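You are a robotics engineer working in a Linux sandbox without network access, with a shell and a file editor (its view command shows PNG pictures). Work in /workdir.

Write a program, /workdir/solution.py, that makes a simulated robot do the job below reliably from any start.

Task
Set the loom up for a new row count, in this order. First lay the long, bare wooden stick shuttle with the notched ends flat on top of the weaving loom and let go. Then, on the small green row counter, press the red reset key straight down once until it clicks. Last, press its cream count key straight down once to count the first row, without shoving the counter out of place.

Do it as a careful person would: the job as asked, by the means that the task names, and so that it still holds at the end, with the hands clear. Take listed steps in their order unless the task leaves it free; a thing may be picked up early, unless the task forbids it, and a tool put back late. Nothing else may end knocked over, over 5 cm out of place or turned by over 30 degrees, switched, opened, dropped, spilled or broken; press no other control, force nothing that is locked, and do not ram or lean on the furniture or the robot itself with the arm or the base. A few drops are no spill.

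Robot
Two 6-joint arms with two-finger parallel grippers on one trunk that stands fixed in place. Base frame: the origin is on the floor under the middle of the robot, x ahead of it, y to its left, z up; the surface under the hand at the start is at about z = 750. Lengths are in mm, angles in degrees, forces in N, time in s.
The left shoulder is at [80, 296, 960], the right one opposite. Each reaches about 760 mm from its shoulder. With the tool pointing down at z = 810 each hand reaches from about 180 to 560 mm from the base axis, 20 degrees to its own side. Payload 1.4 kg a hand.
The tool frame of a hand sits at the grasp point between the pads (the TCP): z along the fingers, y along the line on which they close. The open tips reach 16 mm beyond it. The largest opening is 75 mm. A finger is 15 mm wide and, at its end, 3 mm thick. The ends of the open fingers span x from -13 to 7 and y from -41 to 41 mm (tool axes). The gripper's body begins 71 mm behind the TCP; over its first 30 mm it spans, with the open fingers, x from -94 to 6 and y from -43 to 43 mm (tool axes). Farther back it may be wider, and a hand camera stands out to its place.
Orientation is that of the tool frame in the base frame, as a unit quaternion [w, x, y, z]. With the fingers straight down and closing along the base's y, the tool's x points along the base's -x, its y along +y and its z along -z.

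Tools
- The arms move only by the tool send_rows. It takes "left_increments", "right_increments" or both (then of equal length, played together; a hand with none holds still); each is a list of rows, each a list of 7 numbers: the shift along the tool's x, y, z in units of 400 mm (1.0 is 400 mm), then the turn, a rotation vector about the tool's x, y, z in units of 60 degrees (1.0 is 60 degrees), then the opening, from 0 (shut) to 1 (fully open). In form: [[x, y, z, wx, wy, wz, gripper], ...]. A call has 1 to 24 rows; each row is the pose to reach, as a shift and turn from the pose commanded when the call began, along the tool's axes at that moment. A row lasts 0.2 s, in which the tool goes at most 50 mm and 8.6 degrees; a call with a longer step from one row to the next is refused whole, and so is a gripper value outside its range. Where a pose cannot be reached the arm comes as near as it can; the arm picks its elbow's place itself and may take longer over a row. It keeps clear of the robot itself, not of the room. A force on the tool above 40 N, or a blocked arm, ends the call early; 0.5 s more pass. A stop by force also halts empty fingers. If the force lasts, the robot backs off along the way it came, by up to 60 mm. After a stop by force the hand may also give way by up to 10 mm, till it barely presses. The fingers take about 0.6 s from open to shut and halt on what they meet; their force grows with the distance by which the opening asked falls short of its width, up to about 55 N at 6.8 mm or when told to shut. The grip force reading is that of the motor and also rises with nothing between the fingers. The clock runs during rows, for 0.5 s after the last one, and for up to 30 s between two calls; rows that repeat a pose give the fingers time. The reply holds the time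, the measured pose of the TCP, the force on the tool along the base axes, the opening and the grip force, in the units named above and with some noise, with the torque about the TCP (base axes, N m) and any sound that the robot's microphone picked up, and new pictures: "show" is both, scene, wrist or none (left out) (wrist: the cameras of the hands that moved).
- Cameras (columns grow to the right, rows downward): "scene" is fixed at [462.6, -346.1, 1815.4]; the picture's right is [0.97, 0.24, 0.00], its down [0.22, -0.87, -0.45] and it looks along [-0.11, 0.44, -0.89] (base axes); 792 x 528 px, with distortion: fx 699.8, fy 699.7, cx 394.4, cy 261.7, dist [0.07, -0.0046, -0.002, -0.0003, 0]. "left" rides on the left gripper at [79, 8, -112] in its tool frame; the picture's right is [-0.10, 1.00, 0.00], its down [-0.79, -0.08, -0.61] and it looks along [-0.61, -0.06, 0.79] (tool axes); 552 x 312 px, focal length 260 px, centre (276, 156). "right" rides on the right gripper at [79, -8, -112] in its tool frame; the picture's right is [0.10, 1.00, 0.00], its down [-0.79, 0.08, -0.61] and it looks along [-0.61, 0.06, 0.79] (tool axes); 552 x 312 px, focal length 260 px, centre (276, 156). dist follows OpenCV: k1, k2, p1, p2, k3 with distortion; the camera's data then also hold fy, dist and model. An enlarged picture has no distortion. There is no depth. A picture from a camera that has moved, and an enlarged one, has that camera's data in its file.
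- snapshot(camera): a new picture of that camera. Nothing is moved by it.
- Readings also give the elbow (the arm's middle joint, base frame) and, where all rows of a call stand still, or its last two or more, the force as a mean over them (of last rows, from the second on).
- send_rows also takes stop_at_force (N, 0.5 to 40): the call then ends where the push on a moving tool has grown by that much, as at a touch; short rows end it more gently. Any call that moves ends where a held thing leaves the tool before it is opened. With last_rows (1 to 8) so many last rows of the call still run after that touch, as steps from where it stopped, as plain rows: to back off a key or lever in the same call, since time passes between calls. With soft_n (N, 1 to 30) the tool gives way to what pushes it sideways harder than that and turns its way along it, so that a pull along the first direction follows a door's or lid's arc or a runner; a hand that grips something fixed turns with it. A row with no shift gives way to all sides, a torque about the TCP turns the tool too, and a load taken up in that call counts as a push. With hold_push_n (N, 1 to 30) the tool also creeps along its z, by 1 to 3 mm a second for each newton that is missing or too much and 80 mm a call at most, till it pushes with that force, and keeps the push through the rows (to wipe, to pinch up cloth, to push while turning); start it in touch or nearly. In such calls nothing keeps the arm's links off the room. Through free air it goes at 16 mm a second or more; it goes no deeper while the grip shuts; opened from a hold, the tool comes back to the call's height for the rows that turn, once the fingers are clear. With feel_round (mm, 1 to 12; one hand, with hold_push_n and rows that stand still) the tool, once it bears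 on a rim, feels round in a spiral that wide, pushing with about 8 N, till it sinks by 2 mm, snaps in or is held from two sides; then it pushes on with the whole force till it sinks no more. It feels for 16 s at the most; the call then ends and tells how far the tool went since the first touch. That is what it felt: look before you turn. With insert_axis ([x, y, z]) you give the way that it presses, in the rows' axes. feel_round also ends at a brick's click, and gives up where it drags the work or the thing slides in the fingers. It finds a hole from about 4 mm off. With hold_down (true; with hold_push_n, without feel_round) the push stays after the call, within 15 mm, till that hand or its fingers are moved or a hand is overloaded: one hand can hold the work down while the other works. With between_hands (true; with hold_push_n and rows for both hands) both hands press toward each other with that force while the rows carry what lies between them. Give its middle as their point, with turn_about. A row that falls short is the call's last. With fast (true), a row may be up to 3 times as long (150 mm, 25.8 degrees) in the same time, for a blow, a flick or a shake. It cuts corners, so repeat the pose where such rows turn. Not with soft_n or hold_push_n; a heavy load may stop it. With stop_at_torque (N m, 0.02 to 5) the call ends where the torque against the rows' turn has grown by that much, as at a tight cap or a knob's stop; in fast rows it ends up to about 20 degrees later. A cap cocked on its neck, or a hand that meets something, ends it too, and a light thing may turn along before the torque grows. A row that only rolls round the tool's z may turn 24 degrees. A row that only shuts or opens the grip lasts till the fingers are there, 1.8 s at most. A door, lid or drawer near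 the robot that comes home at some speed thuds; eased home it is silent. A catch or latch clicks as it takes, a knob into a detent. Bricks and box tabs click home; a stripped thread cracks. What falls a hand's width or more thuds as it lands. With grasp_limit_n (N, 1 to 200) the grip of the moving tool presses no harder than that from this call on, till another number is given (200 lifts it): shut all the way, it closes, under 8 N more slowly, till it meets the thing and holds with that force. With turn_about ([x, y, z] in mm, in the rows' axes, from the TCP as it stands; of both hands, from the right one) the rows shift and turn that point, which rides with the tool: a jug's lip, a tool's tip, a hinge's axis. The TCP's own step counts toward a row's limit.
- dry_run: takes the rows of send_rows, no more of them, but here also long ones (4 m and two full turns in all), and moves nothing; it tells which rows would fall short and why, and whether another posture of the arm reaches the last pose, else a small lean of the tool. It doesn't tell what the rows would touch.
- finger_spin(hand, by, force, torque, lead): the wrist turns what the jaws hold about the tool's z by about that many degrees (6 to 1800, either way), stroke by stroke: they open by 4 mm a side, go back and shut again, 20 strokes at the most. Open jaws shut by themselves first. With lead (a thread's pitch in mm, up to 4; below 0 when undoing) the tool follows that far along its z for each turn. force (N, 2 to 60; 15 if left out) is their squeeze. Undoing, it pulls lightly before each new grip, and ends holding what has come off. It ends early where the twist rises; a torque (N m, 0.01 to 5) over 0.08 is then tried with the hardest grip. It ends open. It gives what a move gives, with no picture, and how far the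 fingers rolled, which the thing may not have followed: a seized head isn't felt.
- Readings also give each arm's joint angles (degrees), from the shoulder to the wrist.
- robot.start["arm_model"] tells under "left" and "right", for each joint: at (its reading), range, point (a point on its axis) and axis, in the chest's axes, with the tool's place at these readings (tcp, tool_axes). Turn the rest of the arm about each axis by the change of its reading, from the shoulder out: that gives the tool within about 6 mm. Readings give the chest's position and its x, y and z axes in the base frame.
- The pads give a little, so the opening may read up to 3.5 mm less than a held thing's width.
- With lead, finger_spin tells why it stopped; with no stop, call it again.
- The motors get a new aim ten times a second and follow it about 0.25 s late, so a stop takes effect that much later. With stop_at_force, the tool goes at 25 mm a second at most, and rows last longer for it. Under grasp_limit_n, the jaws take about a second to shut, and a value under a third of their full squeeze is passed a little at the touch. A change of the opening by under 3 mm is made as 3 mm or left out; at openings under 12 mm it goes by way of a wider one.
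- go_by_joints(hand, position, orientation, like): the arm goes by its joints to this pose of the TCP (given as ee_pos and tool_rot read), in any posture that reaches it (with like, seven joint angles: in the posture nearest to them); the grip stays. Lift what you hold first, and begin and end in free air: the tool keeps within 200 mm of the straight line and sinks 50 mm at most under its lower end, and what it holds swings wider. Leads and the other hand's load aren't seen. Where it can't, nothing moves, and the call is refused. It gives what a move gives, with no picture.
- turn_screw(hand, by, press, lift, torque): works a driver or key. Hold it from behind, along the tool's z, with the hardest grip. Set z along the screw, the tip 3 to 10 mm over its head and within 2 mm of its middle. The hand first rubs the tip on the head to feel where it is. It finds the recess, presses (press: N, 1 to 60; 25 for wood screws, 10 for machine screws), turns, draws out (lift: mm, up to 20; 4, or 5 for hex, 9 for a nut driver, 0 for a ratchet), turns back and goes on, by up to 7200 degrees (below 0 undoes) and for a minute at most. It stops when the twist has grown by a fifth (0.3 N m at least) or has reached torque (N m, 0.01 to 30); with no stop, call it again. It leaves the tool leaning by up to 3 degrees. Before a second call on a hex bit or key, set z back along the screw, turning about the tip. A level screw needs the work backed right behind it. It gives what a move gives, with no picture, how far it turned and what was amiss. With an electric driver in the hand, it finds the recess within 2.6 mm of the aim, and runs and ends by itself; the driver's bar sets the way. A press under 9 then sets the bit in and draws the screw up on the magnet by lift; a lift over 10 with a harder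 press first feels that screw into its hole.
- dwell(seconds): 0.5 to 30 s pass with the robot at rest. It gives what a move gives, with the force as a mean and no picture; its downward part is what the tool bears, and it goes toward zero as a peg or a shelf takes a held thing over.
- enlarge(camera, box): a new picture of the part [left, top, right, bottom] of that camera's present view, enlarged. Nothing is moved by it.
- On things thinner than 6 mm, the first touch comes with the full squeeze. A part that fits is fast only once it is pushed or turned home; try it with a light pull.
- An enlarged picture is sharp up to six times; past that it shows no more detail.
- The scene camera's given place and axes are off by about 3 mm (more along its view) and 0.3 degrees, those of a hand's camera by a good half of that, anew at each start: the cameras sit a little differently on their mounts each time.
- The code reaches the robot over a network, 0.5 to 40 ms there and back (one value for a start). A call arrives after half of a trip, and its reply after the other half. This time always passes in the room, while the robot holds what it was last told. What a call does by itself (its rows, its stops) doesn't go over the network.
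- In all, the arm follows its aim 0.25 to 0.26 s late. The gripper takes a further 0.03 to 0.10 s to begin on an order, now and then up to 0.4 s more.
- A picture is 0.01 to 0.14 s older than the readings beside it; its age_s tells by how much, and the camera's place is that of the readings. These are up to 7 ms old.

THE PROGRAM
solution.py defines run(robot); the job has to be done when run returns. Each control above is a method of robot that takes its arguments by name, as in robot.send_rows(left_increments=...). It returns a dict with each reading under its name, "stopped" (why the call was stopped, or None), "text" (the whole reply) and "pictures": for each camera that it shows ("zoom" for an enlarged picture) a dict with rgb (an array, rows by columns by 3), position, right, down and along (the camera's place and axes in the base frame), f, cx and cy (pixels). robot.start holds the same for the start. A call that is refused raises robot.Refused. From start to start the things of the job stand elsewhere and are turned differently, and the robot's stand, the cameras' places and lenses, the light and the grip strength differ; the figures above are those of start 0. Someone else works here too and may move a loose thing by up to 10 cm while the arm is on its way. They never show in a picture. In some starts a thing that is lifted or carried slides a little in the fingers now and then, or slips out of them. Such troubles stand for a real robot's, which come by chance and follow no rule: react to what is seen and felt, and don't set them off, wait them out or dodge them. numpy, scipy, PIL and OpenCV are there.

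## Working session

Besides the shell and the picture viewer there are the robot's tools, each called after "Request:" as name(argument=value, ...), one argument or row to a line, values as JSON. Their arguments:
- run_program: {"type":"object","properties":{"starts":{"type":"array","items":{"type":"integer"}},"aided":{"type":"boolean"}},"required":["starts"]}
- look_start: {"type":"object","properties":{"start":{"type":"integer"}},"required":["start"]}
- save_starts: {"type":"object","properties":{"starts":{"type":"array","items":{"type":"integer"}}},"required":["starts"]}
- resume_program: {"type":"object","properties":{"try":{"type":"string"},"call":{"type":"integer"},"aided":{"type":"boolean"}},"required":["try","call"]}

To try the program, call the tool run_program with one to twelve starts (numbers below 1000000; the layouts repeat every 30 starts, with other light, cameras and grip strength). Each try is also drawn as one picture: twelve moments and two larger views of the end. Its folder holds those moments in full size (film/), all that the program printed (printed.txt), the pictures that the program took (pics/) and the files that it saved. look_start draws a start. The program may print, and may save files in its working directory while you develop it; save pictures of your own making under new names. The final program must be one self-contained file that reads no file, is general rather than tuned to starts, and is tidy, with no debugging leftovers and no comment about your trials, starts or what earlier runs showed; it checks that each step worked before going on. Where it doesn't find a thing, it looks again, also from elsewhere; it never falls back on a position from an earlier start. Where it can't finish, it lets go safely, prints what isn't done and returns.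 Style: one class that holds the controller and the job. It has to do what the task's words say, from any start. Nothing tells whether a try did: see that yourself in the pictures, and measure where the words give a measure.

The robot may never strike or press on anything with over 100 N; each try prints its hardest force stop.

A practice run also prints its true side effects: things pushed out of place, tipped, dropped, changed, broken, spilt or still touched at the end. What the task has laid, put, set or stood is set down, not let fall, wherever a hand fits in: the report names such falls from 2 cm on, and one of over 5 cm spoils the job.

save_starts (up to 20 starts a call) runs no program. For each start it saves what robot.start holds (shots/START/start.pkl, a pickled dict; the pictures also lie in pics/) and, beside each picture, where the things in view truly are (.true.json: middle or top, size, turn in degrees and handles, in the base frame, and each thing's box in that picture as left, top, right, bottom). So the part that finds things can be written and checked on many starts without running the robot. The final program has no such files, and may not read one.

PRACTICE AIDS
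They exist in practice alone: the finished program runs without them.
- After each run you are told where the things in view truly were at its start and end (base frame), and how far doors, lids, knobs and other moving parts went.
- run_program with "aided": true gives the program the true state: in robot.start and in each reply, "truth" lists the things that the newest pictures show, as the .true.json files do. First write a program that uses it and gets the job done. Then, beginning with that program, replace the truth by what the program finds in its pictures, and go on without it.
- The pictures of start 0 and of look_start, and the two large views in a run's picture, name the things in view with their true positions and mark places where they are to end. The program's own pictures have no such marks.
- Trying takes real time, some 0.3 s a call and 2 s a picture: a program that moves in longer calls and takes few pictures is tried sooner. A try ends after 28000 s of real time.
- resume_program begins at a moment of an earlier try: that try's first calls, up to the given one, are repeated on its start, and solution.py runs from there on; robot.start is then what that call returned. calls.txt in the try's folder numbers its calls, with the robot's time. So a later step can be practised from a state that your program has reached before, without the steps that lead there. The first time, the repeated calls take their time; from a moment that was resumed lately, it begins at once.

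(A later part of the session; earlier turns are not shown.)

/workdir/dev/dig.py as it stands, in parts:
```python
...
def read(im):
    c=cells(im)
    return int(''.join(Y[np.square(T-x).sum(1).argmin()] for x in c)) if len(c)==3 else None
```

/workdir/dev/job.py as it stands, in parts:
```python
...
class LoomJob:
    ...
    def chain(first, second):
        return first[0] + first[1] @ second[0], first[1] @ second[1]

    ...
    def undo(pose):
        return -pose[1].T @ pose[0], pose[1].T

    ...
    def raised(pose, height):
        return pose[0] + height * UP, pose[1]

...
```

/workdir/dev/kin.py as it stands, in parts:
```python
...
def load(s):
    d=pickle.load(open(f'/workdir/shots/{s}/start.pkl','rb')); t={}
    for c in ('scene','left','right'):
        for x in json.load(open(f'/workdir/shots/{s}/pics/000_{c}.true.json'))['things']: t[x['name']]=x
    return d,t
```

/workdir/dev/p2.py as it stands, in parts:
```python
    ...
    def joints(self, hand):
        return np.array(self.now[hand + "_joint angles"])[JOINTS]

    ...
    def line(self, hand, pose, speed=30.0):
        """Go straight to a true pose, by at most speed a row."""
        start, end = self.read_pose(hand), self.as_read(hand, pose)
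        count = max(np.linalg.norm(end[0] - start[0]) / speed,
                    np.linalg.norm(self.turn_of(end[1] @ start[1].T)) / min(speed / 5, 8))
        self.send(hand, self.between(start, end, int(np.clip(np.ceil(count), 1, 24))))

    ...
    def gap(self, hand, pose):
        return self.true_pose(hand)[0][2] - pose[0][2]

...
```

```bash
cd /workdir && sed -n 331,800p dev/p2.py; cat dev/dbg.py; cat dev/mk.sh
```

```text
    def grip_pose(self, shuttle, grip):
        """The TCP's pose for a grip (offset toward the shuttle's near end, pitch)."""
        offset, pitch = grip
        rot = self.tool_down(0, pitch)
        return self.chain(shuttle, ([-offset, 0, -SHUTTLE_THICK] - rot @ TIP_EDGE, rot))

    def aloft(self, shuttle):
        """The shuttle level at carrying height over a pose."""
        return self.level([*shuttle[0][:2], CARRY_Z + SHUTTLE_THICK], self.heading(shuttle[1]))

    def route(self, shuttle, place):
        """Poses at carrying height on the way from the shuttle's pose to place."""
        stops = [self.aloft(shuttle), self.aloft(place)]
        if self.lies_free(shuttle) and self.on_loom(place[0]):
            yaw = 0.45 * self.heading(self.loom[1].T @ place[1])
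            stops.insert(1, self.aloft(self.chain(self.loom, self.level([*WAY_IN, 0], yaw))))
        return [pose for start, end in zip(stops, stops[1:]) for pose in self.between(start, end, 2)]

    def cluttered(self, shuttle, place, area):
        """The share of an area, in the axes of place, that is neither bare table nor shuttle."""
        points = self.grid(area, 0, 2.0).reshape(-1, 3) @ place[1].T + place[0]
        local = (points - shuttle[0]) @ shuttle[1]
        own = (np.abs(local[:, 0]) < SHUTTLE_HALF + 7) & (np.abs(local[:, 1]) < SHUTTLE_WIDTH / 2 + 5)
        cells = (points[:, :2] - [WORK_AREA[0], WORK_AREA[2]]).T
        return np.mean(~own & (ndimage.map_coordinates(np.uint8(self.bare_map), cells, order=0) == 0))

    def places_on_loom(self):
        """Shuttle poses on the bare warp, those straight across it first."""
        y = (BARE_WARP[2] + BARE_WARP[3]) / 2 - 3
        return [self.chain(self.loom, self.level([x, y, SHUTTLE_THICK], sign * angle))
                for angle, x in ((90, 20), (90, -5), (72, 20), (72, 5), (56, 25)) for sign in (1, -1)]

    def places_on_table(self, shuttle):
        """Clear places on the table within the left hand's easy reach, the nearest first."""
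        spots = self.grid((400, 620, -160, 80), TABLE_Z + SHUTTLE_THICK, 20).reshape(-1, 3)
        spots = sorted(spots, key=lambda spot: np.linalg.norm(spot - shuttle[0]))
        places = (self.level(spot, yaw) for spot in spots for yaw in (-10, 0, -20))
        clear = (place for place in places if self.lies_free(place, 60)
                 and self.cluttered(shuttle, place, (-142, 142, -36, 36)) < 0.003
                 and self.bend("left", self.grip_pose(place, (35, 25))) > 50)
        return list(itertools.islice(clear, 12))

    def plan(self, shuttle, hand, places, bend, most_offset, most_pitch):
        """The best (shuttle pose, grip, place) with which a hand can take it to one of places."""
        options = []
        for flip, offset, pitch in itertools.product((0, 180), range(0, most_offset + 1, 16),
                                                     range(10, most_pitch + 1, 5)):
            pose = (shuttle[0], shuttle[1] @ self.turn(flip * UP))
            cost = offset / 25 + (pitch / 20) ** 2
            if self.lies_free(shuttle):
                cost += 100 * self.cluttered(shuttle, pose, (-offset - 12, -offset + 20, -32, 32))
            options.append((cost, pose, (offset, pitch)))
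        for _, pose, grip in sorted(options, key=lambda option: option[0]):
            def reaches(least, poses):
                return all(self.bend(hand, self.grip_pose(p, grip)) > least for p in poses)

            if reaches(bend, [pose]) and reaches(bend - 10, [self.aloft(pose)]):
                for place in places:
                    if (abs(self.heading(pose[1].T @ place[1])) < 135 and reaches(bend, [place])
                            and reaches(bend - 10, self.route(pose, place))):
                        return pose, grip, place
        return None

    # ---------------------------------------------------------------- the shuttle

    def holds(self, hand):
        return abs(self.now[hand + "_grip_width"] - SHUTTLE_WIDTH + 1.5) < 4.5

    def sight_shuttle(self, hand, shuttle, slack):
        """The shuttle's pose from the hand's camera, else the scene's; None if it isn't as expected."""
        cam = self.picture(hand)
        fixed = self.take_fix(hand, cam)
        unsure = [0.7, 0.3, 0.3, 1.5] if self.lies_free(shuttle) else [2.5, 1, 1, 1.5]
        spread = [slack, slack, *(unsure if fixed else [5, 3, 3, 3])]
        pose, sides, ends = self.fit_shuttle(self.corrected(hand, cam), shuttle, spread)
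        if sides < 0.55 or ends < 0.3:
            pose, sides, ends = self.fit_shuttle(self.close_up("scene", shuttle[0], 150), shuttle,
                                                 [2, 2, 0.2, 0.2, 0.2, 1])
            if not self.fixes[hand] or sides < 0.12 or ends < 0.35:
                return None
        if self.lies_free(pose):
            return self.level([*pose[0][:2], TABLE_Z + SHUTTLE_THICK], self.heading(pose[1]))
        return pose

    def pick(self, hand, shuttle, grip):
        """Grip the shuttle by its edges. Tells whether that worked."""
        self.opening[hand] = SHUTTLE_WIDTH + 18
        pos, rot = self.grip_pose(shuttle, grip)
        view = pos - (SHUTTLE_HALF - 30 - grip[0]) * shuttle[1][:, 0]
        views = [(view + [0, 0, up] - back * shuttle[1][:, 0], rot)
                 for up, back in ((100, 0), (100, 30), (80, 30), (65, 30))] + [(pos + 60 * UP, rot)]
        self.travel(hand, next((v for v in views if self.bend(hand, v) > 25), views[-1]))
        shuttle = self.sight_shuttle(hand, shuttle, 6)
        if shuttle is None:
            return False
        pose = self.grip_pose(shuttle, grip)
        self.line(hand, self.raised(pose, 55))
        shuttle = self.hover(hand, pose, 26, 3) and self.sight_shuttle(hand, shuttle, 3)
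        if not shuttle:
            return False
        pose = self.grip_pose(shuttle, grip)
        if not self.hover(hand, pose, 13, 2) or self.touch_down(hand, pose, 5, 8) > 4.5:
            return False
        self.set_opening(hand, 0)
        self.held = self.undo(self.grip_pose(self.level([0, 0, 0], 0), grip))
        if self.holds(hand) and self.lies_free(shuttle):
            self.swing_clear(hand)
        return self.holds(hand)

    def sight_held(self, hand):
        """Follow a swing of the shuttle between the fingers, as the hand's camera shows it."""
        expected = self.chain(self.read_pose(hand), self.held)
        pivot = self.held[1].T @ (TIP - self.held[0])
        cam = self.picture(hand)
        pose, sides, ends = self.fit_shuttle(cam, expected, [8, 1, 1.2, 0.5, 8, 0.7], pivot)
        swing = self.turn_of(expected[1].T @ pose[1])[1]
        if sides > 0.5 and 6 < abs(swing) < 28:
            _, old_sides, old_ends = self.fit_shuttle(cam, expected, [8, 1, 1.2, 0.5, 1, 0.7], pivot)
            if sides - old_sides + (ends - old_ends) / 2 > 0.15:
                rot = self.turn([0, swing, 0])
                self.held = self.chain(self.held, (pivot - rot @ pivot, rot))

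    def swing_clear(self, hand):
        """Swing the gripped shuttle on the table away from the heddle's end or a wing nut over it."""
        for _ in range(5):
            pos, rot = self.true_pose(hand)
            middle, axes = self.chain((pos, rot), self.held)
            spots = (np.array(OVERHANGS) @ self.loom[1].T + self.loom[0] - middle) @ axes
            near = [x for x, y, _ in spots if abs(x) < SHUTTLE_HALF + 26 and abs(y) < 38]
            if not near:
                return
            pivot = middle - np.sign(near[0]) * SHUTTLE_HALF * axes[:, 0]
            swing = self.turn(3.5 * np.sign(near[0] * (middle - self.loom[0]) @ axes[:, 1]) * UP)
            self.line(hand, (pivot + swing @ (pos - pivot) + 3 * UP, swing @ rot), 8)

    def carry(self, hand, place):
        """Lift the shuttle and carry it level to over place. Tells whether it is still held."""
        shuttle = self.chain(self.true_pose(hand), self.held)
        self.rise(hand, self.chain(self.aloft(shuttle), self.undo(self.held))[0][2], 15)
        for stop in self.route(shuttle, place):
            if not self.holds(hand):
                return False
            self.sight_held(hand)
            pose = self.chain(stop, self.undo(self.held))
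            self.line(hand, self.raised(pose, max(0.7 * self.gap(hand, pose), 0)), 22)
        return self.holds(hand)

    def lay(self, hand, place):
        """Set the held shuttle down flat at place and let go. Tells whether it was set down."""
        for height, within in ((18, 4), (9, 5)):
            self.sight_held(hand)
            pose = self.chain(place, self.undo(self.held))
            self.hover(hand, pose, height, within)
            if not self.holds(hand):
                return False
        if self.touch_down(hand, pose, 6) > 12 or not self.holds(hand):
            return False
        self.let_go(hand)
        return True

    def let_go(self, hand):
        self.set_opening(hand, SHUTTLE_WIDTH + 22)
        self.rise(hand, self.true_pose(hand)[0][2] + 40, 12)

    def lies_on_warp(self, shuttle):
        (x, y, _), rot = self.chain(self.undo(self.loom), shuttle)
        x0, x1, y0, y1 = BARE_WARP
        return x0 < x < x1 and y0 + 30 < y < y1 - 30 and x + SHUTTLE_HALF * abs(rot[0, 0]) < x1 + 15

    def move_shuttle(self, shuttle, passed_over):
        """Take the shuttle to the loom or, by the right hand, into the left one's reach.

        The first passed_over places aren't used. Gives the place where it was set down, or None.
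        """
        for hand, *limits in REACHES:
            places = self.places_on_loom() if hand == "left" else self.places_on_table(shuttle)
            plan = self.plan(shuttle, hand, places[passed_over:] or places, *limits)
            if plan is not None:
                break
        else:
            raise RuntimeError("the shuttle is out of reach")
        shuttle, grip, place = plan
        if self.pick(hand, shuttle, grip) and self.carry(hand, place) and self.lay(hand, place):
            return place
        if self.opening[hand] == 0 and self.holds(hand) and self.carry(hand, shuttle):
            self.lay(hand, shuttle)
        self.withdraw(hand)
        return None

    def lay_shuttle(self):
        """Bring the shuttle onto the loom's bare warp, starting over till it is seen lying there."""
        laid = None
        for attempt in range(12):
            self.survey()
            self.loom = self.look_for("loom", lambda _, cam: self.find_loom(cam))
            # One end is proof enough where it was just laid: the other may be out of view.
            shuttle = (laid and self.confirm_shuttle("scene", laid, 0.35)
                       or self.look_for("shuttle", self.find_shuttle))
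            if self.lies_on_warp(shuttle) and (laid or attempt > 7):
                return
            self.map_table([self.loom[0], shuttle[0]])
            laid = self.move_shuttle(shuttle, attempt // 4 * 2)
        raise RuntimeError("the shuttle isn't seen lying on the loom")

    # ---------------------------------------------------------------- the counter

    def key_pose(self, counter, name):
        """The TCP's pose with the shut fingers on a key, turned so that the camera clears the trunk.

        They bear on it with an edge, since their flat end makes the key chatter.
        """
        top = counter[0] + counter[1] @ [*KEYS[name][:2], KEY_HEIGHT]
        rot = self.tool_down(np.interp(counter[0][0], [190, 270], [80, 35]), 9)
        return top - rot @ (0.4 * TIP + 0.6 * TIP_EDGE), rot

    def view_pose(self, counter, height):
        """A pose from which the hand's camera sees the whole counter."""
        pos, rot = self.key_pose(counter, "count")
        return pos + height * UP + 0.4 * (height - 40) * rot[:, 0], rot

    def sight_counter(self, hand, counter):
        """The counter's pose and its display from a close-up by the hand's camera; each may be None."""
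        self.picture(hand)
        zoom = self.close_up(hand, counter[0], 45)
        counter = self.fit_counter(zoom, counter, [2.5, 2.5, 2.5, 0.3, 0.3, 1.5])
        return counter, counter and self.read_display(zoom, counter)

    def approach_counter(self, hand):
        """Bring the shut fingers over the counter. Gives its pose and display as the hand sees them."""
        for height in (85, 110, 70, 95):
            self.survey()
            counter = self.look_for("row counter", lambda _, cam: self.find_counter(cam, WORK_AREA))
            self.map_table([counter[0]])
            self.opening[hand] = 0
            self.travel(hand, self.view_pose(counter, height))
            self.take_fix(hand, self.picture(hand))
            x, y, _ = counter[0]
            counter = self.find_counter(self.corrected(hand, self.latest[hand]),
                                        (x - 130, x + 130, y - 130, y + 130))
            counter, display = self.sight_counter(hand, counter) if counter else (None, None)
            if counter:
                return counter, display
        raise RuntimeError("the hand's camera doesn't find the row counter")

    def check_counter(self, hand, counter, wanted):
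        """The counter's pose and display; unless that reads as wanted, from a second look too."""
        self.line(hand, self.view_pose(counter, 50))
        counter, display = self.sight_counter(hand, counter)
        if display == wanted:
            return counter, display
        counter, second = self.approach_counter(hand)
        return counter, second or display

    def press(self, hand, counter, name):
        """Press a key straight down in one steady stroke and lift off. Tells whether it clicked."""
        clicks = self.clicks
        self.line(hand, self.raised(self.key_pose(counter, name), 50))
        over_key = self.hover(hand, self.key_pose(counter, name), 24, 2)
        counter = over_key and self.sight_counter(hand, counter)[0]
        if counter and self.hover(hand, self.key_pose(counter, name), 8, 1.5):
            for depth in (self.gap(hand, self.key_pose(counter, name)) + 8, 6, 6):
                if self.clicks == clicks and not self.now["stopped"]:
                    start = self.read_pose(hand)
                    self.send(hand, self.between(start, self.raised(start, -depth), round(depth / 2)))
        # As the joints' friction turns round, the hand would drag inward: lift off a little outward.
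        pos, rot = self.read_pose(hand)
        self.send(hand, [(pos + height * UP + 7 * self.outward(hand), rot) for height in (48, 60)])
        return self.clicks > clicks

    def work_counter(self, hand):
        """Reset the counter and count one row, going by the clicks and by its display."""
        counter, display = self.approach_counter(hand)
        for _ in range(8):
            name, wanted = (("reset", "000"), ("count", "001"))[self.steps_done - 1]
            before, clicked = display, self.press(hand, counter, name)
            counter, display = self.check_counter(hand, counter, wanted)
            if (clicked and display in (wanted, None)) or display == wanted != before:
                self.steps_done += 1
                if self.steps_done == len(STEPS):
                    return
            elif name == "count" and display not in ("000", None):
                print("The counter skipped a row and is set afresh.")
                self.steps_done = 1
        raise RuntimeError("the counter doesn't follow its keys")

    # ---------------------------------------------------------------- the job

    def withdraw(self, hand):
        """Set down what the hand holds and take it out of the way."""
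        if self.opening[hand] == 0 and self.holds(hand):
            pos, rot = self.true_pose(hand)
            self.touch_down(hand, (np.r_[pos[:2], TABLE_Z + TIP[2]], rot), 3)
            self.let_go(hand)
        self.park(hand)

    def run(self):
        try:
            self.lay_shuttle()
            self.steps_done = 1
            self.work_counter("right")
            print("The shuttle lies on the loom and the counter is at row 1.")
        except (RuntimeError, self.robot.Refused) as trouble:
            print(f"Stopped: {trouble}. Not done: {', '.join(STEPS[self.steps_done:])}.")
        for hand in PARK:
            try:
                self.withdraw(hand)
            except (RuntimeError, self.robot.Refused) as trouble:
                print(f"The {hand} hand isn't parked: {trouble}.")


def run(robot):
    LoomJob(robot).run()


# ======== development wrapper ========
import pickle, time, traceback
DROP = [6, 9, 12, 14, 16, 19]
def _fmt(v):
    if isinstance(v, dict): return 'cam' if 'rgb' in v else 'reply'
    if isinstance(v, np.ndarray):
        if v.shape == (3, 3): return 'R' + str(Rotation.from_matrix(v).as_euler('ZYX', degrees=True).round(1).tolist())
        return str(v.round(1).tolist()) if v.size < 8 else 'arr'
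    if isinstance(v, (tuple, list)): return '(' + ' '.join(_fmt(x) for x in v[:6]) + ')'
    if isinstance(v, float): return '%.2f' % v
    return str(v)
class _Proxy:
    def __init__(s, r, out): s.r = r; s.start = r.start; s.Refused = r.Refused; s.out = out; s.n = 0; s.log = [r.start]; s.job = None; s.carrying = False; s.drop = DROP and DROP[int(abs(r.start['left_ee_pos'][0] * 10 + r.start['right_ee_pos'][1] * 30)) % len(DROP)]
    def __getattr__(s, name):
        f = getattr(s.r, name)
        def call(**kw):
            if DROP and name == 'send_rows' and s.carrying and 'left_increments' in kw and s.drop is not None:
                rows = kw['left_increments']; y0 = s.job.true_pose('left')[0]
                if y0[2] > 815:
                    if s.drop < len(rows):
                        for row in rows[s.drop:]: row[6] = 0.6
                        s.drop = None; s.out.write('FORCED DROP\n')
                    else: s.drop -= len(rows)
            r = f(**kw); s.n += 1; s.log.append(r)
            if name == 'send_rows':
                h = 'left' if 'left_increments' in kw else 'right'
                extra = [l for l in r['text'].split('\n') if l.split(':')[0] not in s.start and 'allow' not in l]
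                s.out.write(f"    #{s.n} t{r['time_s']} {h[0]} n{len(kw[h+'_increments'])} {r[h+'_ee_pos']} F{r[h+'_wrist_force']} w{r[h+'_grip_width']} {r['stopped'] or ''} {extra or ''}\n")
            else:
                tr = [(t['centre'], t.get('yaw'), t.get('tilt')) for t in r.get('truth') or [] if 'long stick' in t['name']]
                s.out.write(f"    #{s.n} {name} {kw.get('camera')} {tr or ''}\n")
            return r
        return call
def run(robot):
    out = open('trace.txt', 'w'); p = _Proxy(robot, out); job = p.job = LoomJob(p); rec = []
    def wrap(name):
        f = getattr(job, name)
        def g(*a, **k):
            t = time.process_time()
            if name == 'carry': p.carrying = True
            r = f(*a, **k)
            if name == 'carry': p.carrying = False
            if name not in ('fit_shuttle', 'fit_counter'): out.write(f"{name} {_fmt([x for x in a if not isinstance(x, dict)][:3]) if name not in ('fit_shuttle','fit_counter','match_grain','plan') else ''} -> {_fmt(r)} [{time.process_time()-t:.1f}s]\n")
            if name in ('fit_shuttle', 'fit_counter'): rec.append((name, p.n, a, r))
            if name == 'sight_held': out.write('   held ' + _fmt(job.held) + '\n')
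            if name in ('take_fix',) and r: out.write('   fix ' + _fmt(job.fixes[a[0]][-1][1]) + '\n')
            return r
        setattr(job, name, g)
    for n in _TRACED:
        if hasattr(job, n): wrap(n)
    try: job.run()
    except Exception: traceback.print_exc(file=out); print(traceback.format_exc()[-300:])
    out.close(); pickle.dump(p.log, open('log.pkl', 'wb'))
    pickle.dump([x for x in rec if x[2][0].get('dist') is None], open('fits.pkl', 'wb'))
_TRACED = 'fit_shuttle fit_counter approach_counter find_loom find_shuttle confirm_shuttle find_counter plan swing_clear pick carry lay sight_shuttle sight_held sight_counter take_fix hover touch_down press lies_on_warp'.split()
cd /workdir; cat dev/p1.py dev/p2.py > dev/job.py; cat dev/job.py dev/dbg.py > solution.py; python3 -m py_compile solution.py
```

```bash
cd /workdir && sed -n 1,75p runs/019_start0/trace.txt | cut -c1-220; cat dev/sum2.py
```

```text
    #1 t2.7 l n10 [230.1, 541.5, 958.2] F[3.8, 3.4, 1.8] w74.9  
    #2 t4.2 r n4 [226.6, -537.9, 960.3] F[-1.7, 3.1, 0.2] w74.9  
    #3 snapshot scene [([574.0, -32.0, 753.0], -180.0, 0)]
find_loom () -> ([493.7, 292.0, 771.5] R[-14.3, 0.0, 0.0]) [2.2s]
    #4 enlarge scene [([574.0, -32.0, 753.0], -180.0, 0)]
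confirm_shuttle (scene ([571.6, -30.0, 757.0] R[0.2, -0.0, 0.0])) -> ([571.6, -30.0, 757.0] R[0.3, -0.0, 0.0]) [0.3s]
find_shuttle (scene) -> ([571.6, -30.0, 757.0] R[0.3, -0.0, 0.0]) [6.2s]
lies_on_warp (([571.6, -30.0, 757.0] R[0.3, -0.0, 0.0])) -> False [0.0s]
    #5 enlarge scene [([574.0, -32.0, 753.0], -180.0, 0)]
    #6 enlarge scene [([574.0, -32.0, 753.0], -180.0, 0)]
plan  -> (([571.6, -30.0, 757.0] R[0.3, -0.0, 0.0]) (32 30) ([516.4, 300.1, 778.5] R[75.7, 0.0, 0.0])) [0.8s]
    #7 t19.2 l n19 [477.1, -32.0, 876.0] F[4.4, -3.8, 1.2] w46.0  
    #8 snapshot left [([574.0, -32.0, 753.0], -180.0, 0)]
take_fix (left) -> True [1.0s]
   fix [0.7, -5.1, 2.5, -1.1, -3.1, -2.2]
sight_shuttle (left ([571.6, -30.0, 757.0] R[0.3, -0.0, 0.0]) 6) -> ([572.5, -28.7, 757.0] R[0.3, 0.0, 0.0]) [1.3s]
    #9 t21.7 l n3 [531.3, -19.8, 812.4] F[-7.4, 5.6, 0.4] w46.0  
    #10 t22.7 l n2 [541.1, -27.2, 808.8] F[3.4, -2.5, 0.9] w46.0  
    #11 t23.6 l n2 [535.7, -22.7, 792.5] F[2.8, -1.0, 0.8] w46.0  
    #12 t24.4 l n1 [535.7, -23.6, 791.8] F[-5.6, 4.0, 0.8] w46.0  
hover (left ([537.2, -28.9, 766.6] R[-179.7, 30.0, -180.0]) 26) -> True [0.0s]
    #13 snapshot left [([574.0, -32.0, 753.0], -180.0, 0)]
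take_fix (left) -> True [1.1s]
   fix [-0.3, -4.8, 2.2, -1.1, -3.5, -2.8]
sight_shuttle (left ([572.5, -28.7, 757.0] R[0.3, 0.0, 0.0]) 3) -> ([571.7, -28.1, 757.0] R[0.2, 0.0, 0.0]) [1.4s]
    #14 t26.7 l n2 [535.6, -23.9, 783.7] F[-6.8, 4.4, 2.0] w46.0  
    #15 t27.4 l n1 [537.7, -25.0, 783.0] F[-1.5, 0.3, 2.3] w46.0  
    #16 t28.2 l n1 [535.5, -22.5, 773.9] F[5.3, -4.5, -0.3] w46.0  
hover (left ([536.5, -28.2, 766.6] R[-179.8, 30.0, -180.0]) 13) -> True [0.0s]
    #17 t28.9 l n1 [535.9, -23.0, 773.5] F[-1.5, 0.8, 1.6] w46.0  
    #18 t29.7 l n1 [535.8, -22.6, 768.3] F[-3.2, 1.9, 0.9] w46.0  
    #19 t30.4 l n1 [535.9, -22.7, 764.1] F[-1.6, 1.6, 0.2] w46.0  
    #20 t31.2 l n1 [537.2, -23.5, 764.6] F[5.5, -4.6, 0.7] w46.0  
    #21 t32.0 l n1 [537.3, -23.8, 763.0] F[-0.3, -0.5, 1.2] w46.0  
    #22 t32.7 l n1 [537.4, -23.7, 762.7] F[2.7, -2.7, 3.6] w46.0  
    #23 t33.5 l n1 [537.0, -24.2, 762.5] F[-6.8, 4.2, 3.8] w46.0  
    #24 t34.2 l n1 [537.5, -23.6, 762.4] F[-3.7, 0.7, 3.2] w46.0  
touch_down (left ([536.5, -28.2, 766.6] R[-179.8, 30.0, -180.0]) 5) -> -2.01 [0.1s]
    #25 t35.8 l n4 [539.5, -24.6, 762.6] F[-5.5, 3.5, 3.7] w26.2  ['left_mean force: [-4.28, 2.62, 3.69]', 'right_mean force: [-1.04, 1.39, -0.36]']
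swing_clear (left) -> None [0.0s]
pick (left ([571.6, -30.0, 757.0] R[0.3, -0.0, 0.0]) (32 30)) -> True [2.9s]
    #26 t37.5 l n6 [530.0, -16.3, 806.2] F[-1.7, 0.2, -2.6] w26.2  
    #27 t38.9 l n3 [542.8, -28.1, 851.2] F[-2.4, 2.0, -1.1] w26.2  
    #28 snapshot left [([575.0, -32.0, 842.0], -180.0, 2)]
sight_held (left) -> None [0.4s]
   held ([-25.7, 0.0, 25.9] R[180.0, -30.0, 180.0])
    #29 t40.8 l n5 [463.5, 13.1, 853.1] F[-3.8, 3.5, -0.9] w26.2  
    #30 snapshot left [([457.0, 50.0, 799.0], -167.0, 6)]
sight_held (left) -> None [0.3s]
   held ([-25.7, 0.0, 25.9] R[180.0, -30.0, 180.0])
FORCED DROP
    #31 t42.8 l n5 [378.0, 57.3, 843.6] F[1.5, -1.8, -2.6] w45.2  
carry (left ([516.4, 300.1, 778.5] R[75.7, 0.0, 0.0])) -> False [0.8s]
    #32 t44.0 l n1 [380.9, 55.4, 871.0] F[1.3, -0.2, -1.5] w0.0  
    #33 t47.7 l n15 [222.4, 535.7, 957.1] F[-0.7, -0.6, -1.5] w0.0  
    #34 snapshot scene [([455.0, 53.0, 753.0], -170.0, 0)]
find_loom () -> ([493.7, 291.5, 771.5] R[-14.5, 0.0, 0.0]) [1.6s]
    #35 enlarge scene [([455.0, 53.0, 753.0], -170.0, 0)]
confirm_shuttle (scene ([454.5, 55.2, 757.0] R[9.6, -0.0, 0.1])) -> ([454.1, 55.1, 757.0] R[9.7, -0.0, 0.1]) [0.5s]
find_shuttle (scene) -> ([454.1, 55.1, 757.0] R[9.7, -0.0, 0.1]) [5.5s]
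lies_on_warp (([454.1, 55.1, 757.0] R[9.7, -0.0, 0.1])) -> False [0.0s]
    #36 enlarge scene [([455.0, 53.0, 753.0], -170.0, 0)]
    #37 enlarge scene [([455.0, 53.0, 753.0], -170.0, 0)]
plan  -> (([454.1, 55.1, 757.0] R[9.7, -0.0, 0.1]) (0 10) ([516.4, 299.6, 778.5] R[75.5, 0.0, 0.0])) [0.1s]
    #38 t61.0 l n15 [363.2, 45.5, 873.5] F[-5.1, 4.5, -1.0] w45.6  
    #39 snapshot left [([455.0, 53.0, 753.0], -170.0, 0)]
take_fix (left) -> True [2.3s]
   fix [1.3, -4.7, -1.7, -2.0, -3.2, -2.6]
sight_shuttle (left ([454.1, 55.1, 757.0] R[9.7, -0.0, 0.1]) 6) -> ([454.1, 57.1, 757.0] R[9.9, 0.0, 0.0]) [2.6s]
    #40 t65.0 l n4 [456.1, 59.2, 823.6] F[-10.5, 4.9, -0.6] w45.6  
    #41 t66.2 l n3 [458.3, 60.4, 807.4] F[3.9, -4.0, 1.2] w45.6  
    #42 t67.1 l n2 [455.8, 61.4, 799.9] F[0.1, -1.3, 2.2] w45.6  
    #43 t67.9 l n1 [455.2, 61.8, 796.3] F[-0.1, -0.2, 1.3] w45.6  
    #44 t68.6 l n1 [454.5, 61.8, 793.1] F[-0.3, 0.2, 2.5] w45.6  
hover (left ([456.7, 57.6, 766.7] R[-170.1, 10.0, -180.0]) 26) -> True [0.0s]
import sys,glob,re
for d in sorted(glob.glob('/workdir/runs/'+sys.argv[1])):
    out=[]; carrying=False
    for l in open(d+'/trace.txt'):
        l=l.rstrip()
        m=re.search(r'snapshot (\w+) \[\(\[(.*?)\], ([-\d.]+), (\d+)\)',l)
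        if m:
            v=[round(float(x)) for x in m.group(2).split(',')]; tr=f"{v[0]},{v[1]},{v[2]}/{round(float(m.group(3)))}/{m.group(4)}"
            if m.group(1)=='scene' and (not out or 'S('+tr not in ''.join(out[-3:])): out.append(f"S({tr})")
        if l.startswith('sight_held'): out.append(f"z{v[2]}/{m0}" if (m0:=tr.split('/')[-1]) else '')
        if l.startswith('plan') and 'None' not in l:
            g=re.search(r'\(\(\[(.*?)\] R\[(.*?)\]\) \((\d+ \d+)\)',l); n=[round(float(x)) for x in (g.group(1)+','+g.group(2)).split(',')]
            out.append(f"\n  plan {n} g({g.group(3)})")
        if l.startswith('sight_shuttle'):
            g=re.search(r'-> \(\[(.*?)\] R\[(.*?)\]',l)
            if not g: out.append('sight!')
            elif abs(float(g.group(1).split(',')[2])-757)>.1: out.append('sight'+str([round(float(x)) for x in (g.group(1)+','+g.group(2)).split(',')]))
        if l.startswith('touch_down'): out.append('td'+re.search(r'-> ([-\d.]+)',l).group(1)[:-1])
        if re.match(r'(pick|carry|lay|press|hover|take_fix) .*-> False',l): out.append(l.split()[0]+'!')
        if re.match(r'(find_\w+|confirm_shuttle) .*-> None',l): out.append(l.split()[0]+'!')
        if l.startswith('swing_clear') and not prev.lstrip().count('mean force'): out.append('SWUNG')
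        if 'FORCED' in l: out.append('DROP')
        if 'left the tool' in l: out.append('SLIP')
        if 'out of reach' in l: out.append('oor')
        if re.search(r'w[\d.]+ stopped',l) and 'left the tool' not in l: out.append('STOP')
        if l.startswith('sight_counter'): out.append(l.split()[-2].strip(')'))
        if 'click' in l: out.append('c%d'%l.count('click'))
        if 'Traceback' in l: out.append('TRACEBACK')
        prev=l
    print('==',d.split('/')[-1],' '.join(out))
```

```bash
cd /workdir && cat > dev/t15.py <<'E'
import pickle,sys,numpy as np
L=pickle.load(open(f'runs/{sys.argv[1]}/log.pkl','rb'))
for i in range(int(sys.argv[2]),int(sys.argv[3])+1):
    r=L[i]
    tr=[(t['centre'],t.get('yaw'),t.get('tilt')) for t in r.get('truth') or [] if 'long stick' in t['name']]
    print(i,r['time_s'],r['left_ee_pos'],r['left_joint angles'],tr,{k:(v.get('age_s'),np.round(v['position']).tolist()) for k,v in r['pictures'].items()})
E
python3 dev/t15.py 019_start0 25 33; sed -n 27,33p runs/019_start0/calls.txt | cut -c1-900
```

```text
25 35.8 [539.5, -24.6, 762.6] [36.6, 73.7, 0.0, 38.1, 46.7, 107.5, 36.0] [([575.0, -31.0, 754.0], -180.0, 0)] {}
26 37.5 [530.0, -16.3, 806.2] [36.5, 77.9, 0.0, 18.7, 66.1, 107.5, 35.9] [([577.0, -33.0, 815.0], -180.0, 1)] {}
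27 38.9 [542.8, -28.1, 851.2] [36.6, 72.5, 0.0, 20.5, 63.4, 107.3, 36.0] [([575.0, -32.0, 842.0], -180.0, 2)] {}
27 38.9 s send_rows
28 38.9 s snapshot
29 40.8 s send_rows
30 40.9 s snapshot
31 42.8 s send_rows
32 44.0 s send_rows
33 47.7 s send_rowsTraceback (most recent call last):
  File "/workdir/dev/t15.py", line 6, in <module>
    print(i,r['time_s'],r['left_ee_pos'],r['left_joint angles'],tr,{k:(v.get('age_s'),np.round(v['position']).tolist()) for k,v in r['pictures'].items()})
            ~^^^^^^^^^^
KeyError: 'time_s'
```

```bash
cd /workdir && cat > dev/t15.py <<'E'
import pickle,sys,numpy as np
L=pickle.load(open(f'runs/{sys.argv[1]}/log.pkl','rb'))
for i in range(int(sys.argv[2]),int(sys.argv[3])+1):
    r=L[i]
    tr=[(t['centre'],t.get('yaw'),t.get('tilt')) for t in r.get('truth') or [] if 'long stick' in t['name']]
    print(i,r.get('time_s'),r.get('left_ee_pos'),r.get('left_joint angles'),tr,{k:(v.get('age_s'),np.round(v['position']).tolist()) for k,v in r['pictures'].items()})
E
python3 dev/t15.py 019_start0 25 33; python3 -c "
import pickle
L=pickle.load(open('runs/019_start0/log.pkl','rb'))
print(L[29]['text']); print(L[30]['text'])"
```

```text
25 35.8 [539.5, -24.6, 762.6] [36.6, 73.7, 0.0, 38.1, 46.7, 107.5, 36.0] [([575.0, -31.0, 754.0], -180.0, 0)] {}
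26 37.5 [530.0, -16.3, 806.2] [36.5, 77.9, 0.0, 18.7, 66.1, 107.5, 35.9] [([577.0, -33.0, 815.0], -180.0, 1)] {}
27 38.9 [542.8, -28.1, 851.2] [36.6, 72.5, 0.0, 20.5, 63.4, 107.3, 36.0] [([575.0, -32.0, 842.0], -180.0, 2)] {}
28 None None None [([575.0, -32.0, 842.0], -180.0, 2)] {'left': (0.02, [418.0, -24.0, 911.0])}
29 40.8 [463.5, 13.1, 853.1] [39.1, 44.4, 0.0, 72.5, 46.1, 112.3, 51.2] [([458.0, 49.0, 800.0], -167.0, 6)] {}
30 None None None [([457.0, 50.0, 799.0], -167.0, 6)] {'left': (0.018, [342.0, -11.0, 916.0])}
31 42.8 [378.0, 57.3, 843.6] [42.6, 31.0, 0.0, 96.4, 46.1, 116.1, 68.9] [([455.0, 53.0, 753.0], -170.0, 0)] {}
32 44.0 [380.9, 55.4, 871.0] [42.7, 28.9, 0.0, 93.0, 50.9, 116.5, 68.9] [([455.0, 53.0, 753.0], -170.0, 0)] {}
33 47.7 [222.4, 535.7, 957.1] [-51.7, 15.0, 0.0, 93.4, 74.6, 91.4, -19.5] [([455.0, 53.0, 753.0], -170.0, 0)] {}
time_s: 40.8
left_ee_pos: [463.5, 13.1, 853.1]
left_tool_rot: [0.238, -0.131, 0.962, 0.032]
left_wrist_force: [-3.8, 3.5, -0.9]
left_ft_torque: [-0.05, -0.03, -0.03]
left_grip_width: 26.2
left_finger_force: 54.8
left_joint angles: [39.1, 44.4, 0.0, 72.5, 46.1, 112.3, 51.2]
left_elbow: [218.9, 171.2, 1148.9]
right_ee_pos: [227.3, -539.1, 961.2]
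right_tool_rot: [0.001, 0.257, 0.966, -0.002]
right_wrist_force: [-0.5, 1.8, 0.6]
right_ft_torque: [0.0, 0.01, 0.02]
right_grip_width: 74.9
right_finger_force: 0.1
right_joint angles: [-51.7, 13.1, 0.0, 94.3, 72.4, 90.1, -21.9]
right_elbow: [109.0, -363.0, 1216.9]
left joints allow a turn about the tool's z of: [170.0, -60.0]
chest position: [-0.1, 0.2, 960.0]
chest axes: [[1.0, 0.0, 0.0], [0.0, 1.0, 0.0], [0.0, 0.0, 1.0]]
taken
```

```bash
cd /workdir && cat > solution.py <<'E'
import numpy as np
from scipy.spatial.transform import Rotation as R
def run(robot):
    now=robot.start
    def pose(n):
        w,x,y,z=n['left_tool_rot']; return np.array(n['left_ee_pos']),R.from_quat([x,y,z,w]).as_matrix()
    def show(tag,n):
        s=robot.snapshot(camera='left')
        tr=[(t['centre'],t.get('yaw'),t.get('tilt')) for t in s.get('truth') or [] if 'long stick' in t['name']]
        print(tag,n['time_s'],n['left_ee_pos'],n['left_joint angles'],tr)
    def go(n,p1,r1,count):
        p,r=pose(n); tv=R.from_matrix(r.T@r1).as_rotvec(degrees=True)
        rows=[[*(r.T@(p1-p)*t/400),*(tv*t/60),0] for t in np.arange(1,count+1)/count]
        return robot.send_rows(left_increments=np.array(rows).tolist())
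    A=pose(now); B=(np.array([463.5,13.1,853.1]),R.from_quat([-0.131,0.962,0.032,0.238]).as_matrix())
    now=go(now,*B,5); show('fast',now)
    for i in range(3):
        now=robot.dwell(seconds=0.5); show('dwell',now)
    now=go(now,*pose(now),2); show('still',now)
    for count in (10,20):
        now=go(now,*A,12); show('back',now)
        now=go(now,*B,count); show('n%d'%count,now)
E
```

```text
(no output)
```

Request:
resume_program(
  try="019_start0",
  call=27,
  aided=true,
)

```text
start 0: the program ran to its end; ended at 58 s after 18 calls; force stops 0; side effects: shuttle is still touched; picture: runs/020_start0/film.png
truly, at the start (base frame, mm): long stick shuttle middle [574.0, -32.0, 753.0], turned -180.0 degrees; weaving loom middle [494.0, 294.0, 763.0], turned -14.0 degrees; row counter reset key middle [301.0, -10.0, 771.0], slid to -0.0 (shut 0.0, open 2.0); row counter count key middle [301.0, -44.0, 771.0], slid to -0.0 (shut 0.0, open 2.0); yellow weft yarn middle [353.0, 199.0, 766.0]; yellow weft yarn middle [352.0, 200.0, 766.0]; yellow weft yarn middle [330.0, 195.0, 768.0]; yellow weft yarn middle [327.0, 196.0, 768.0]; yellow weft yarn middle [341.0, 211.0, 759.0]; yellow weft yarn middle [338.0, 215.0, 758.0]; white weft yarn middle [385.0, 155.0, 757.0]; white weft yarn middle [383.0, 154.0, 757.0]; copper weaving needle middle [413.0, 107.0, 752.0], turned 6.0 degrees; warp thread middle [550.0, 212.0, 773.0]; warp thread middle [551.0, 217.0, 773.0]; warp thread middle [553.0, 223.0, 773.0]
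truly, at the end (base frame, mm): long stick shuttle middle [506.0, 15.0, 837.0], turned -167.0 degrees; weaving loom middle [494.0, 294.0, 763.0], turned -14.0 degrees; row counter reset key middle [301.0, -10.0, 771.0], slid to -0.0 (shut 0.0, open 2.0); row counter count key middle [301.0, -44.0, 771.0], slid to -0.0 (shut 0.0, open 2.0); copper weaving needle middle [413.0, 107.0, 752.0], turned 6.0 degrees; long silver weaving needle middle [510.0, -125.0, 752.0], turned 90.0 degrees; white weft yarn middle [385.0, 155.0, 757.0]; white weft yarn middle [383.0, 154.0, 757.0]; copper weaving needle middle [326.0, 105.0, 753.0], turned -87.0 degrees; row counter middle [290.0, -30.0, 759.0], turned 90.0 degrees; kitchen scale middle [340.0, -510.0, 759.0], turned 90.0 degrees; warp beam wing nut middle [674.0, 70.0, 764.0], turned to 0.0 degrees (shut 0.0, open 180.0); warp thread middle [550.0, 212.0, 773.0]; yellow weft yarn middle [353.0, 199.0, 766.0]; yellow weft yarn middle [352.0, 200.0, 766.0]; warp thread middle [551.0, 217.0, 773.0]
truly, parts that move: row counter reset key slides from 0 (shut) to 2 (open) mm: -0 at the start, -0 to -0 on the way, -0 at the end; row counter count key slides from 0 (shut) to 2 (open) mm: -0 at the start, -0 to -0 on the way, -0 at the end; kitchen scale tare button slides from 0 (shut) to 2 (open) mm: -0 at the start, -0 to -0 on the way, -0 at the end; warp beam wing nut turns from 0 (shut) to 180 (open) degrees: 0 at the start, 0 to 0 on the way, 0 at the end
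fast 40.4 [467.5, 11.3, 859.9] [38.9, 43.3, 0.0, 73.1, 44.9, 112.3, 51.0] [([461.0, 48.0, 805.0], -167.0, 5)]
dwell 41.5 [463.8, 14.0, 862.1] [38.9, 42.7, 0.0, 73.6, 45.6, 112.2, 51.0] [([474.0, 37.0, 821.0], -167.0, 4)]
dwell 42.5 [463.4, 14.3, 861.7] [38.9, 42.7, 0.0, 73.6, 45.7, 112.2, 51.0] [([500.0, 15.0, 853.0], -167.0, 2)]
dwell 43.6 [465.5, 12.7, 864.2] [38.9, 42.7, 0.0, 73.1, 45.7, 112.2, 51.0] [([501.0, 14.0, 856.0], -167.0, 3)]
still 44.6 [465.6, 12.6, 864.2] [38.9, 42.7, 0.0, 73.1, 45.7, 112.2, 51.0] [([502.0, 14.0, 856.0], -167.0, 3)]
back 47.6 [539.4, -26.0, 845.0] [36.8, 74.7, 0.0, 17.4, 65.8, 107.6, 36.2] [([590.0, -47.0, 866.0], -180.0, 5)]
n10 50.1 [465.9, 14.9, 838.6] [38.6, 45.7, 0.0, 73.4, 44.0, 111.8, 50.5] [([498.0, 20.0, 823.0], -167.0, 1)]
back 53.1 [539.1, -29.7, 865.1] [37.1, 72.5, 0.0, 17.5, 66.3, 107.9, 37.0] [([589.0, -50.0, 887.0], -179.0, 7)]
n20 57.7 [469.9, 13.3, 847.3] [38.4, 45.7, 0.0, 71.5, 45.3, 111.8, 50.0] [([506.0, 15.0, 837.0], -167.0, 2)]
```

```bash
cd /workdir && cat > dev/t16.py <<'E'
import pickle,sys,glob,re,numpy as np
from scipy.spatial.transform import Rotation as R
for d in sorted(sum([glob.glob('runs/'+p) for p in sys.argv[1:]],[])):
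    try: L=pickle.load(open(d+'/log.pkl','rb'))
    except Exception as e: continue
    rows={int(m.group(1)):(m.group(2),int(m.group(3))) for m in re.finditer(r'#(\d+) t[\d.]+ (\w) n(\d+)',open(d+'/trace.txt').read())}
    prev=None; ref=None; out=[]
    for i,r in enumerate(L):
        if i not in rows: continue
        h='left' if rows[i][0]=='l' else 'right'
        tr=[t for t in r.get('truth') or [] if 'long stick' in t['name']]
        if 24<r[h+'_grip_width']<29 and tr:
            w,x,y,z=r[h+'_tool_rot']; rot=R.from_quat([x,y,z,w]).as_matrix(); p=np.array(r[h+'_ee_pos']); c=np.array(tr[0]['centre'])
            if ref is None: ref=rot.T@(c-p)
            e=c-(p+rot@ref)
            if prev is not None and (c[2]>790 or abs(e[2])>12): out.append(f"{prev[h+'_joint angles'][3]:.0f}>{r[h+'_joint angles'][3]:.0f}/{rows[i][1]}:{c[2]:.0f}({e[2]:+.0f})")
        else:
            if ref is not None: out.append('|')
            ref=None
        prev=r
    print(d[5:],' '.join(out[:9]))
E
python3 dev/t16.py '017_*' '018_*' '019_*'
```

```text
017_start21 35>20/6:829(+9) 20>20/2:816(-2) 20>17/2:823(-21) 17>47/5:805(-4) 47>57/6:828(-4) 57>62/5:830(-5) 62>66/3:813(-4) 66>67/2:807(-4) 67>67/2:795(-5)
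017_start22 47>37/6:810(-2) 37>33/2:838(-2) 33>43/2:825(-3) 43>50/2:827(-3) 50>55/2:826(-3) 55>59/4:813(-1) 59>62/4:794(-1) | 45>34/6:807(-1)
017_start24 48>40/6:804(-2) 40>35/2:835(-2) 35>58/8:824(-0) 58>57/8:836(+2) 57>41/8:832(+3) 41>45/3:808(+3) 45>46/2:798(+3) 46>46/1:795(+3) 46>46/1:792(+3)
017_start3 47>34/6:803(-2) 34>34/2:835(-1) | 42>26/6:819(-2) 26>28/1:822(-2) 28>61/7:827(-1) 61>69/7:827(-1) 69>70/7:829(-1) 70>73/3:818(-1)
017_start5 
017_start51 41>24/6:769(-38) | 48>37/6:785(-19) 37>33/2:807(-32) 33>68/7:835(-31) 68>63/5:832(-34) 63>51/5:822(-37) 51>49/3:805(-37) 49>48/2:797(-37)
017_start52 46>34/6:812(-1) 34>32/2:827(-2) 32>44/2:829(-2) 44>52/2:827(-2) 52>57/2:825(-3) 57>60/4:815(-1) 60>62/4:791(-1) | 38>20/6:818(-2)
017_start6 58>49/6:812(-2) 49>47/2:833(-2) 47>76/5:832(-1) 76>87/6:831(+0) 87>90/5:830(+1) 90>93/3:818(+2) 93>94/2:804(+2) 94>94/1:799(+2) 94>94/1:796(+1)
018_start19 36>17/6:815(-0) 17>16/2:827(+0) 16>44/6:818(-1) 44>47/6:833(-0) 47>34/6:844(-1) 34>40/4:821(-1) 40>40/2:804(-1) 40>42/1:798(-1) 42>43/1:795(-1)
018_start27 68>63/6:801(-3) 63>59/3:835(-5) 59>61/3:828(-3) 61>64/3:824(-3) 64>62/3:832(-1) 62>64/4:820(-0) 64>66/4:794(-0) | 18>16/4:797(+3)
018_start29 52>44/6:810(-2) 44>39/2:837(-2) 39>69/6:838(-1) 69>82/7:834(+0) 82>86/6:835(+2) 86>87/3:824(+2) 87>89/2:808(+2) 89>89/1:800(+2) 89>89/1:796(+2)
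018_start3 46>37/6:800(-3) 37>33/2:830(-2) 33>56/3:826(-2) 56>67/3:828(-1) 67>76/3:827(-1) 76>79/4:819(+0) | 47>37/6:802(-1) |
018_start35 51>40/6:802(-6) 40>40/2:832(-5) |
018_start5 51>42/6:805(-2) 42>40/2:833(-2) 40>60/6:831(-1) 60>72/6:828(+0) 72>70/6:835(-1) 70>73/4:820(+1) 73>74/2:802(+0) 74>74/1:799(+0) 74>74/1:797(+0)
018_start51 38>18/6:829(-1) 18>50/2:813(-6) 50>65/3:832(-1) 65>76/2:831(+0) 76>78/4:823(+1) 78>80/4:796(+1) | 39>23/6:813(+14) 23>18/3:848(-8)
018_start8 55>46/6:808(-1) 46>44/2:831(-1) 44>64/5:830(-0) 64>71/5:826(+0) 71>72/5:832(+0) 72>73/4:817(+2) 73>74/2:804(+2) 74>76/1:795(+2) |
019_start0 38>19/6:815(+20) 19>20/3:842(-2) 20>72/5:800(-45) | 62>54/6:810(-2) 54>51/2:834(-1) 51>66/3:833(-1) 66>78/4:831(-1) 78>80/6:831(+1)
019_start18 60>54/6:797(-3) 54>50/3:827(-2) 50>79/4:830(-1) 79>95/4:830(+1) 95>100/6:831(+2) | 102>98/5:824(-1) 98>97/1:835(-2) 97>94/3:844(-0)
019_start2 62>56/6:802(-2) 56>53/2:827(-3) 53>70/4:832(-2) 70>81/4:829(-1) | 64>56/5:828(-1) 56>56/1:842(-1) 56>69/7:841(-0) 69>59/7:850(+1)
019_start20 53>46/6:800(-1) 46>41/3:836(-2) 41>68/3:831(-1) 68>84/3:830(-0) 84>87/6:832(+0) 87>72/6:836(+0) 72>74/4:813(+1) 74>75/2:805(+1) 75>76/1:799(+1)
019_start4 51>42/6:800(-1) 42>41/2:831(-1) 41>78/4:834(+1) 78>97/4:832(+1) 97>95/6:841(+3) | 91>87/4:818(-0) 87>86/2:837(-0) 86>79/4:858(+1)
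019_start43 55>47/6:805(-1) 47>46/2:836(-0) 46>68/3:831(-3) 68>80/3:833(-2) | 68>64/4:803(-1) 64>63/2:827(-1) 63>68/5:831(+2) 68>57/5:838(+2)
019_start7 47>37/6:798(-3) 37>35/3:834(-2) 35>62/3:835(-2) 62>80/3:832(-2) | 64>59/4:808(-1) 59>57/2:834(-1) 57>72/5:837(+0) 72>69/5:846(+2)
```

```bash
cd /workdir && python3 - <<'E'
s=open('dev/p2.py').read()
old="""            pose = self.chain(stop, self.undo(self.held))
            self.line(hand, self.raised(pose, max(0.7 * self.gap(hand, pose), 0)), 22)
"""
new="""            pose = self.chain(stop, self.undo(self.held))
            speed = 22 if self.joints(hand)[2] > 30 else 8  # a stretched arm dips if it bends quickly
            self.line(hand, self.raised(pose, max(0.7 * self.gap(hand, pose), 0)), speed)
"""
assert old in s
open('dev/p2.py','w').write(s.replace(old,new))
E
sed -i 's/^DROP = .*/DROP = None/' dev/dbg.py && sh dev/mk.sh && grep -n "^DROP" solution.py
```

```text
1040:DROP = None
```

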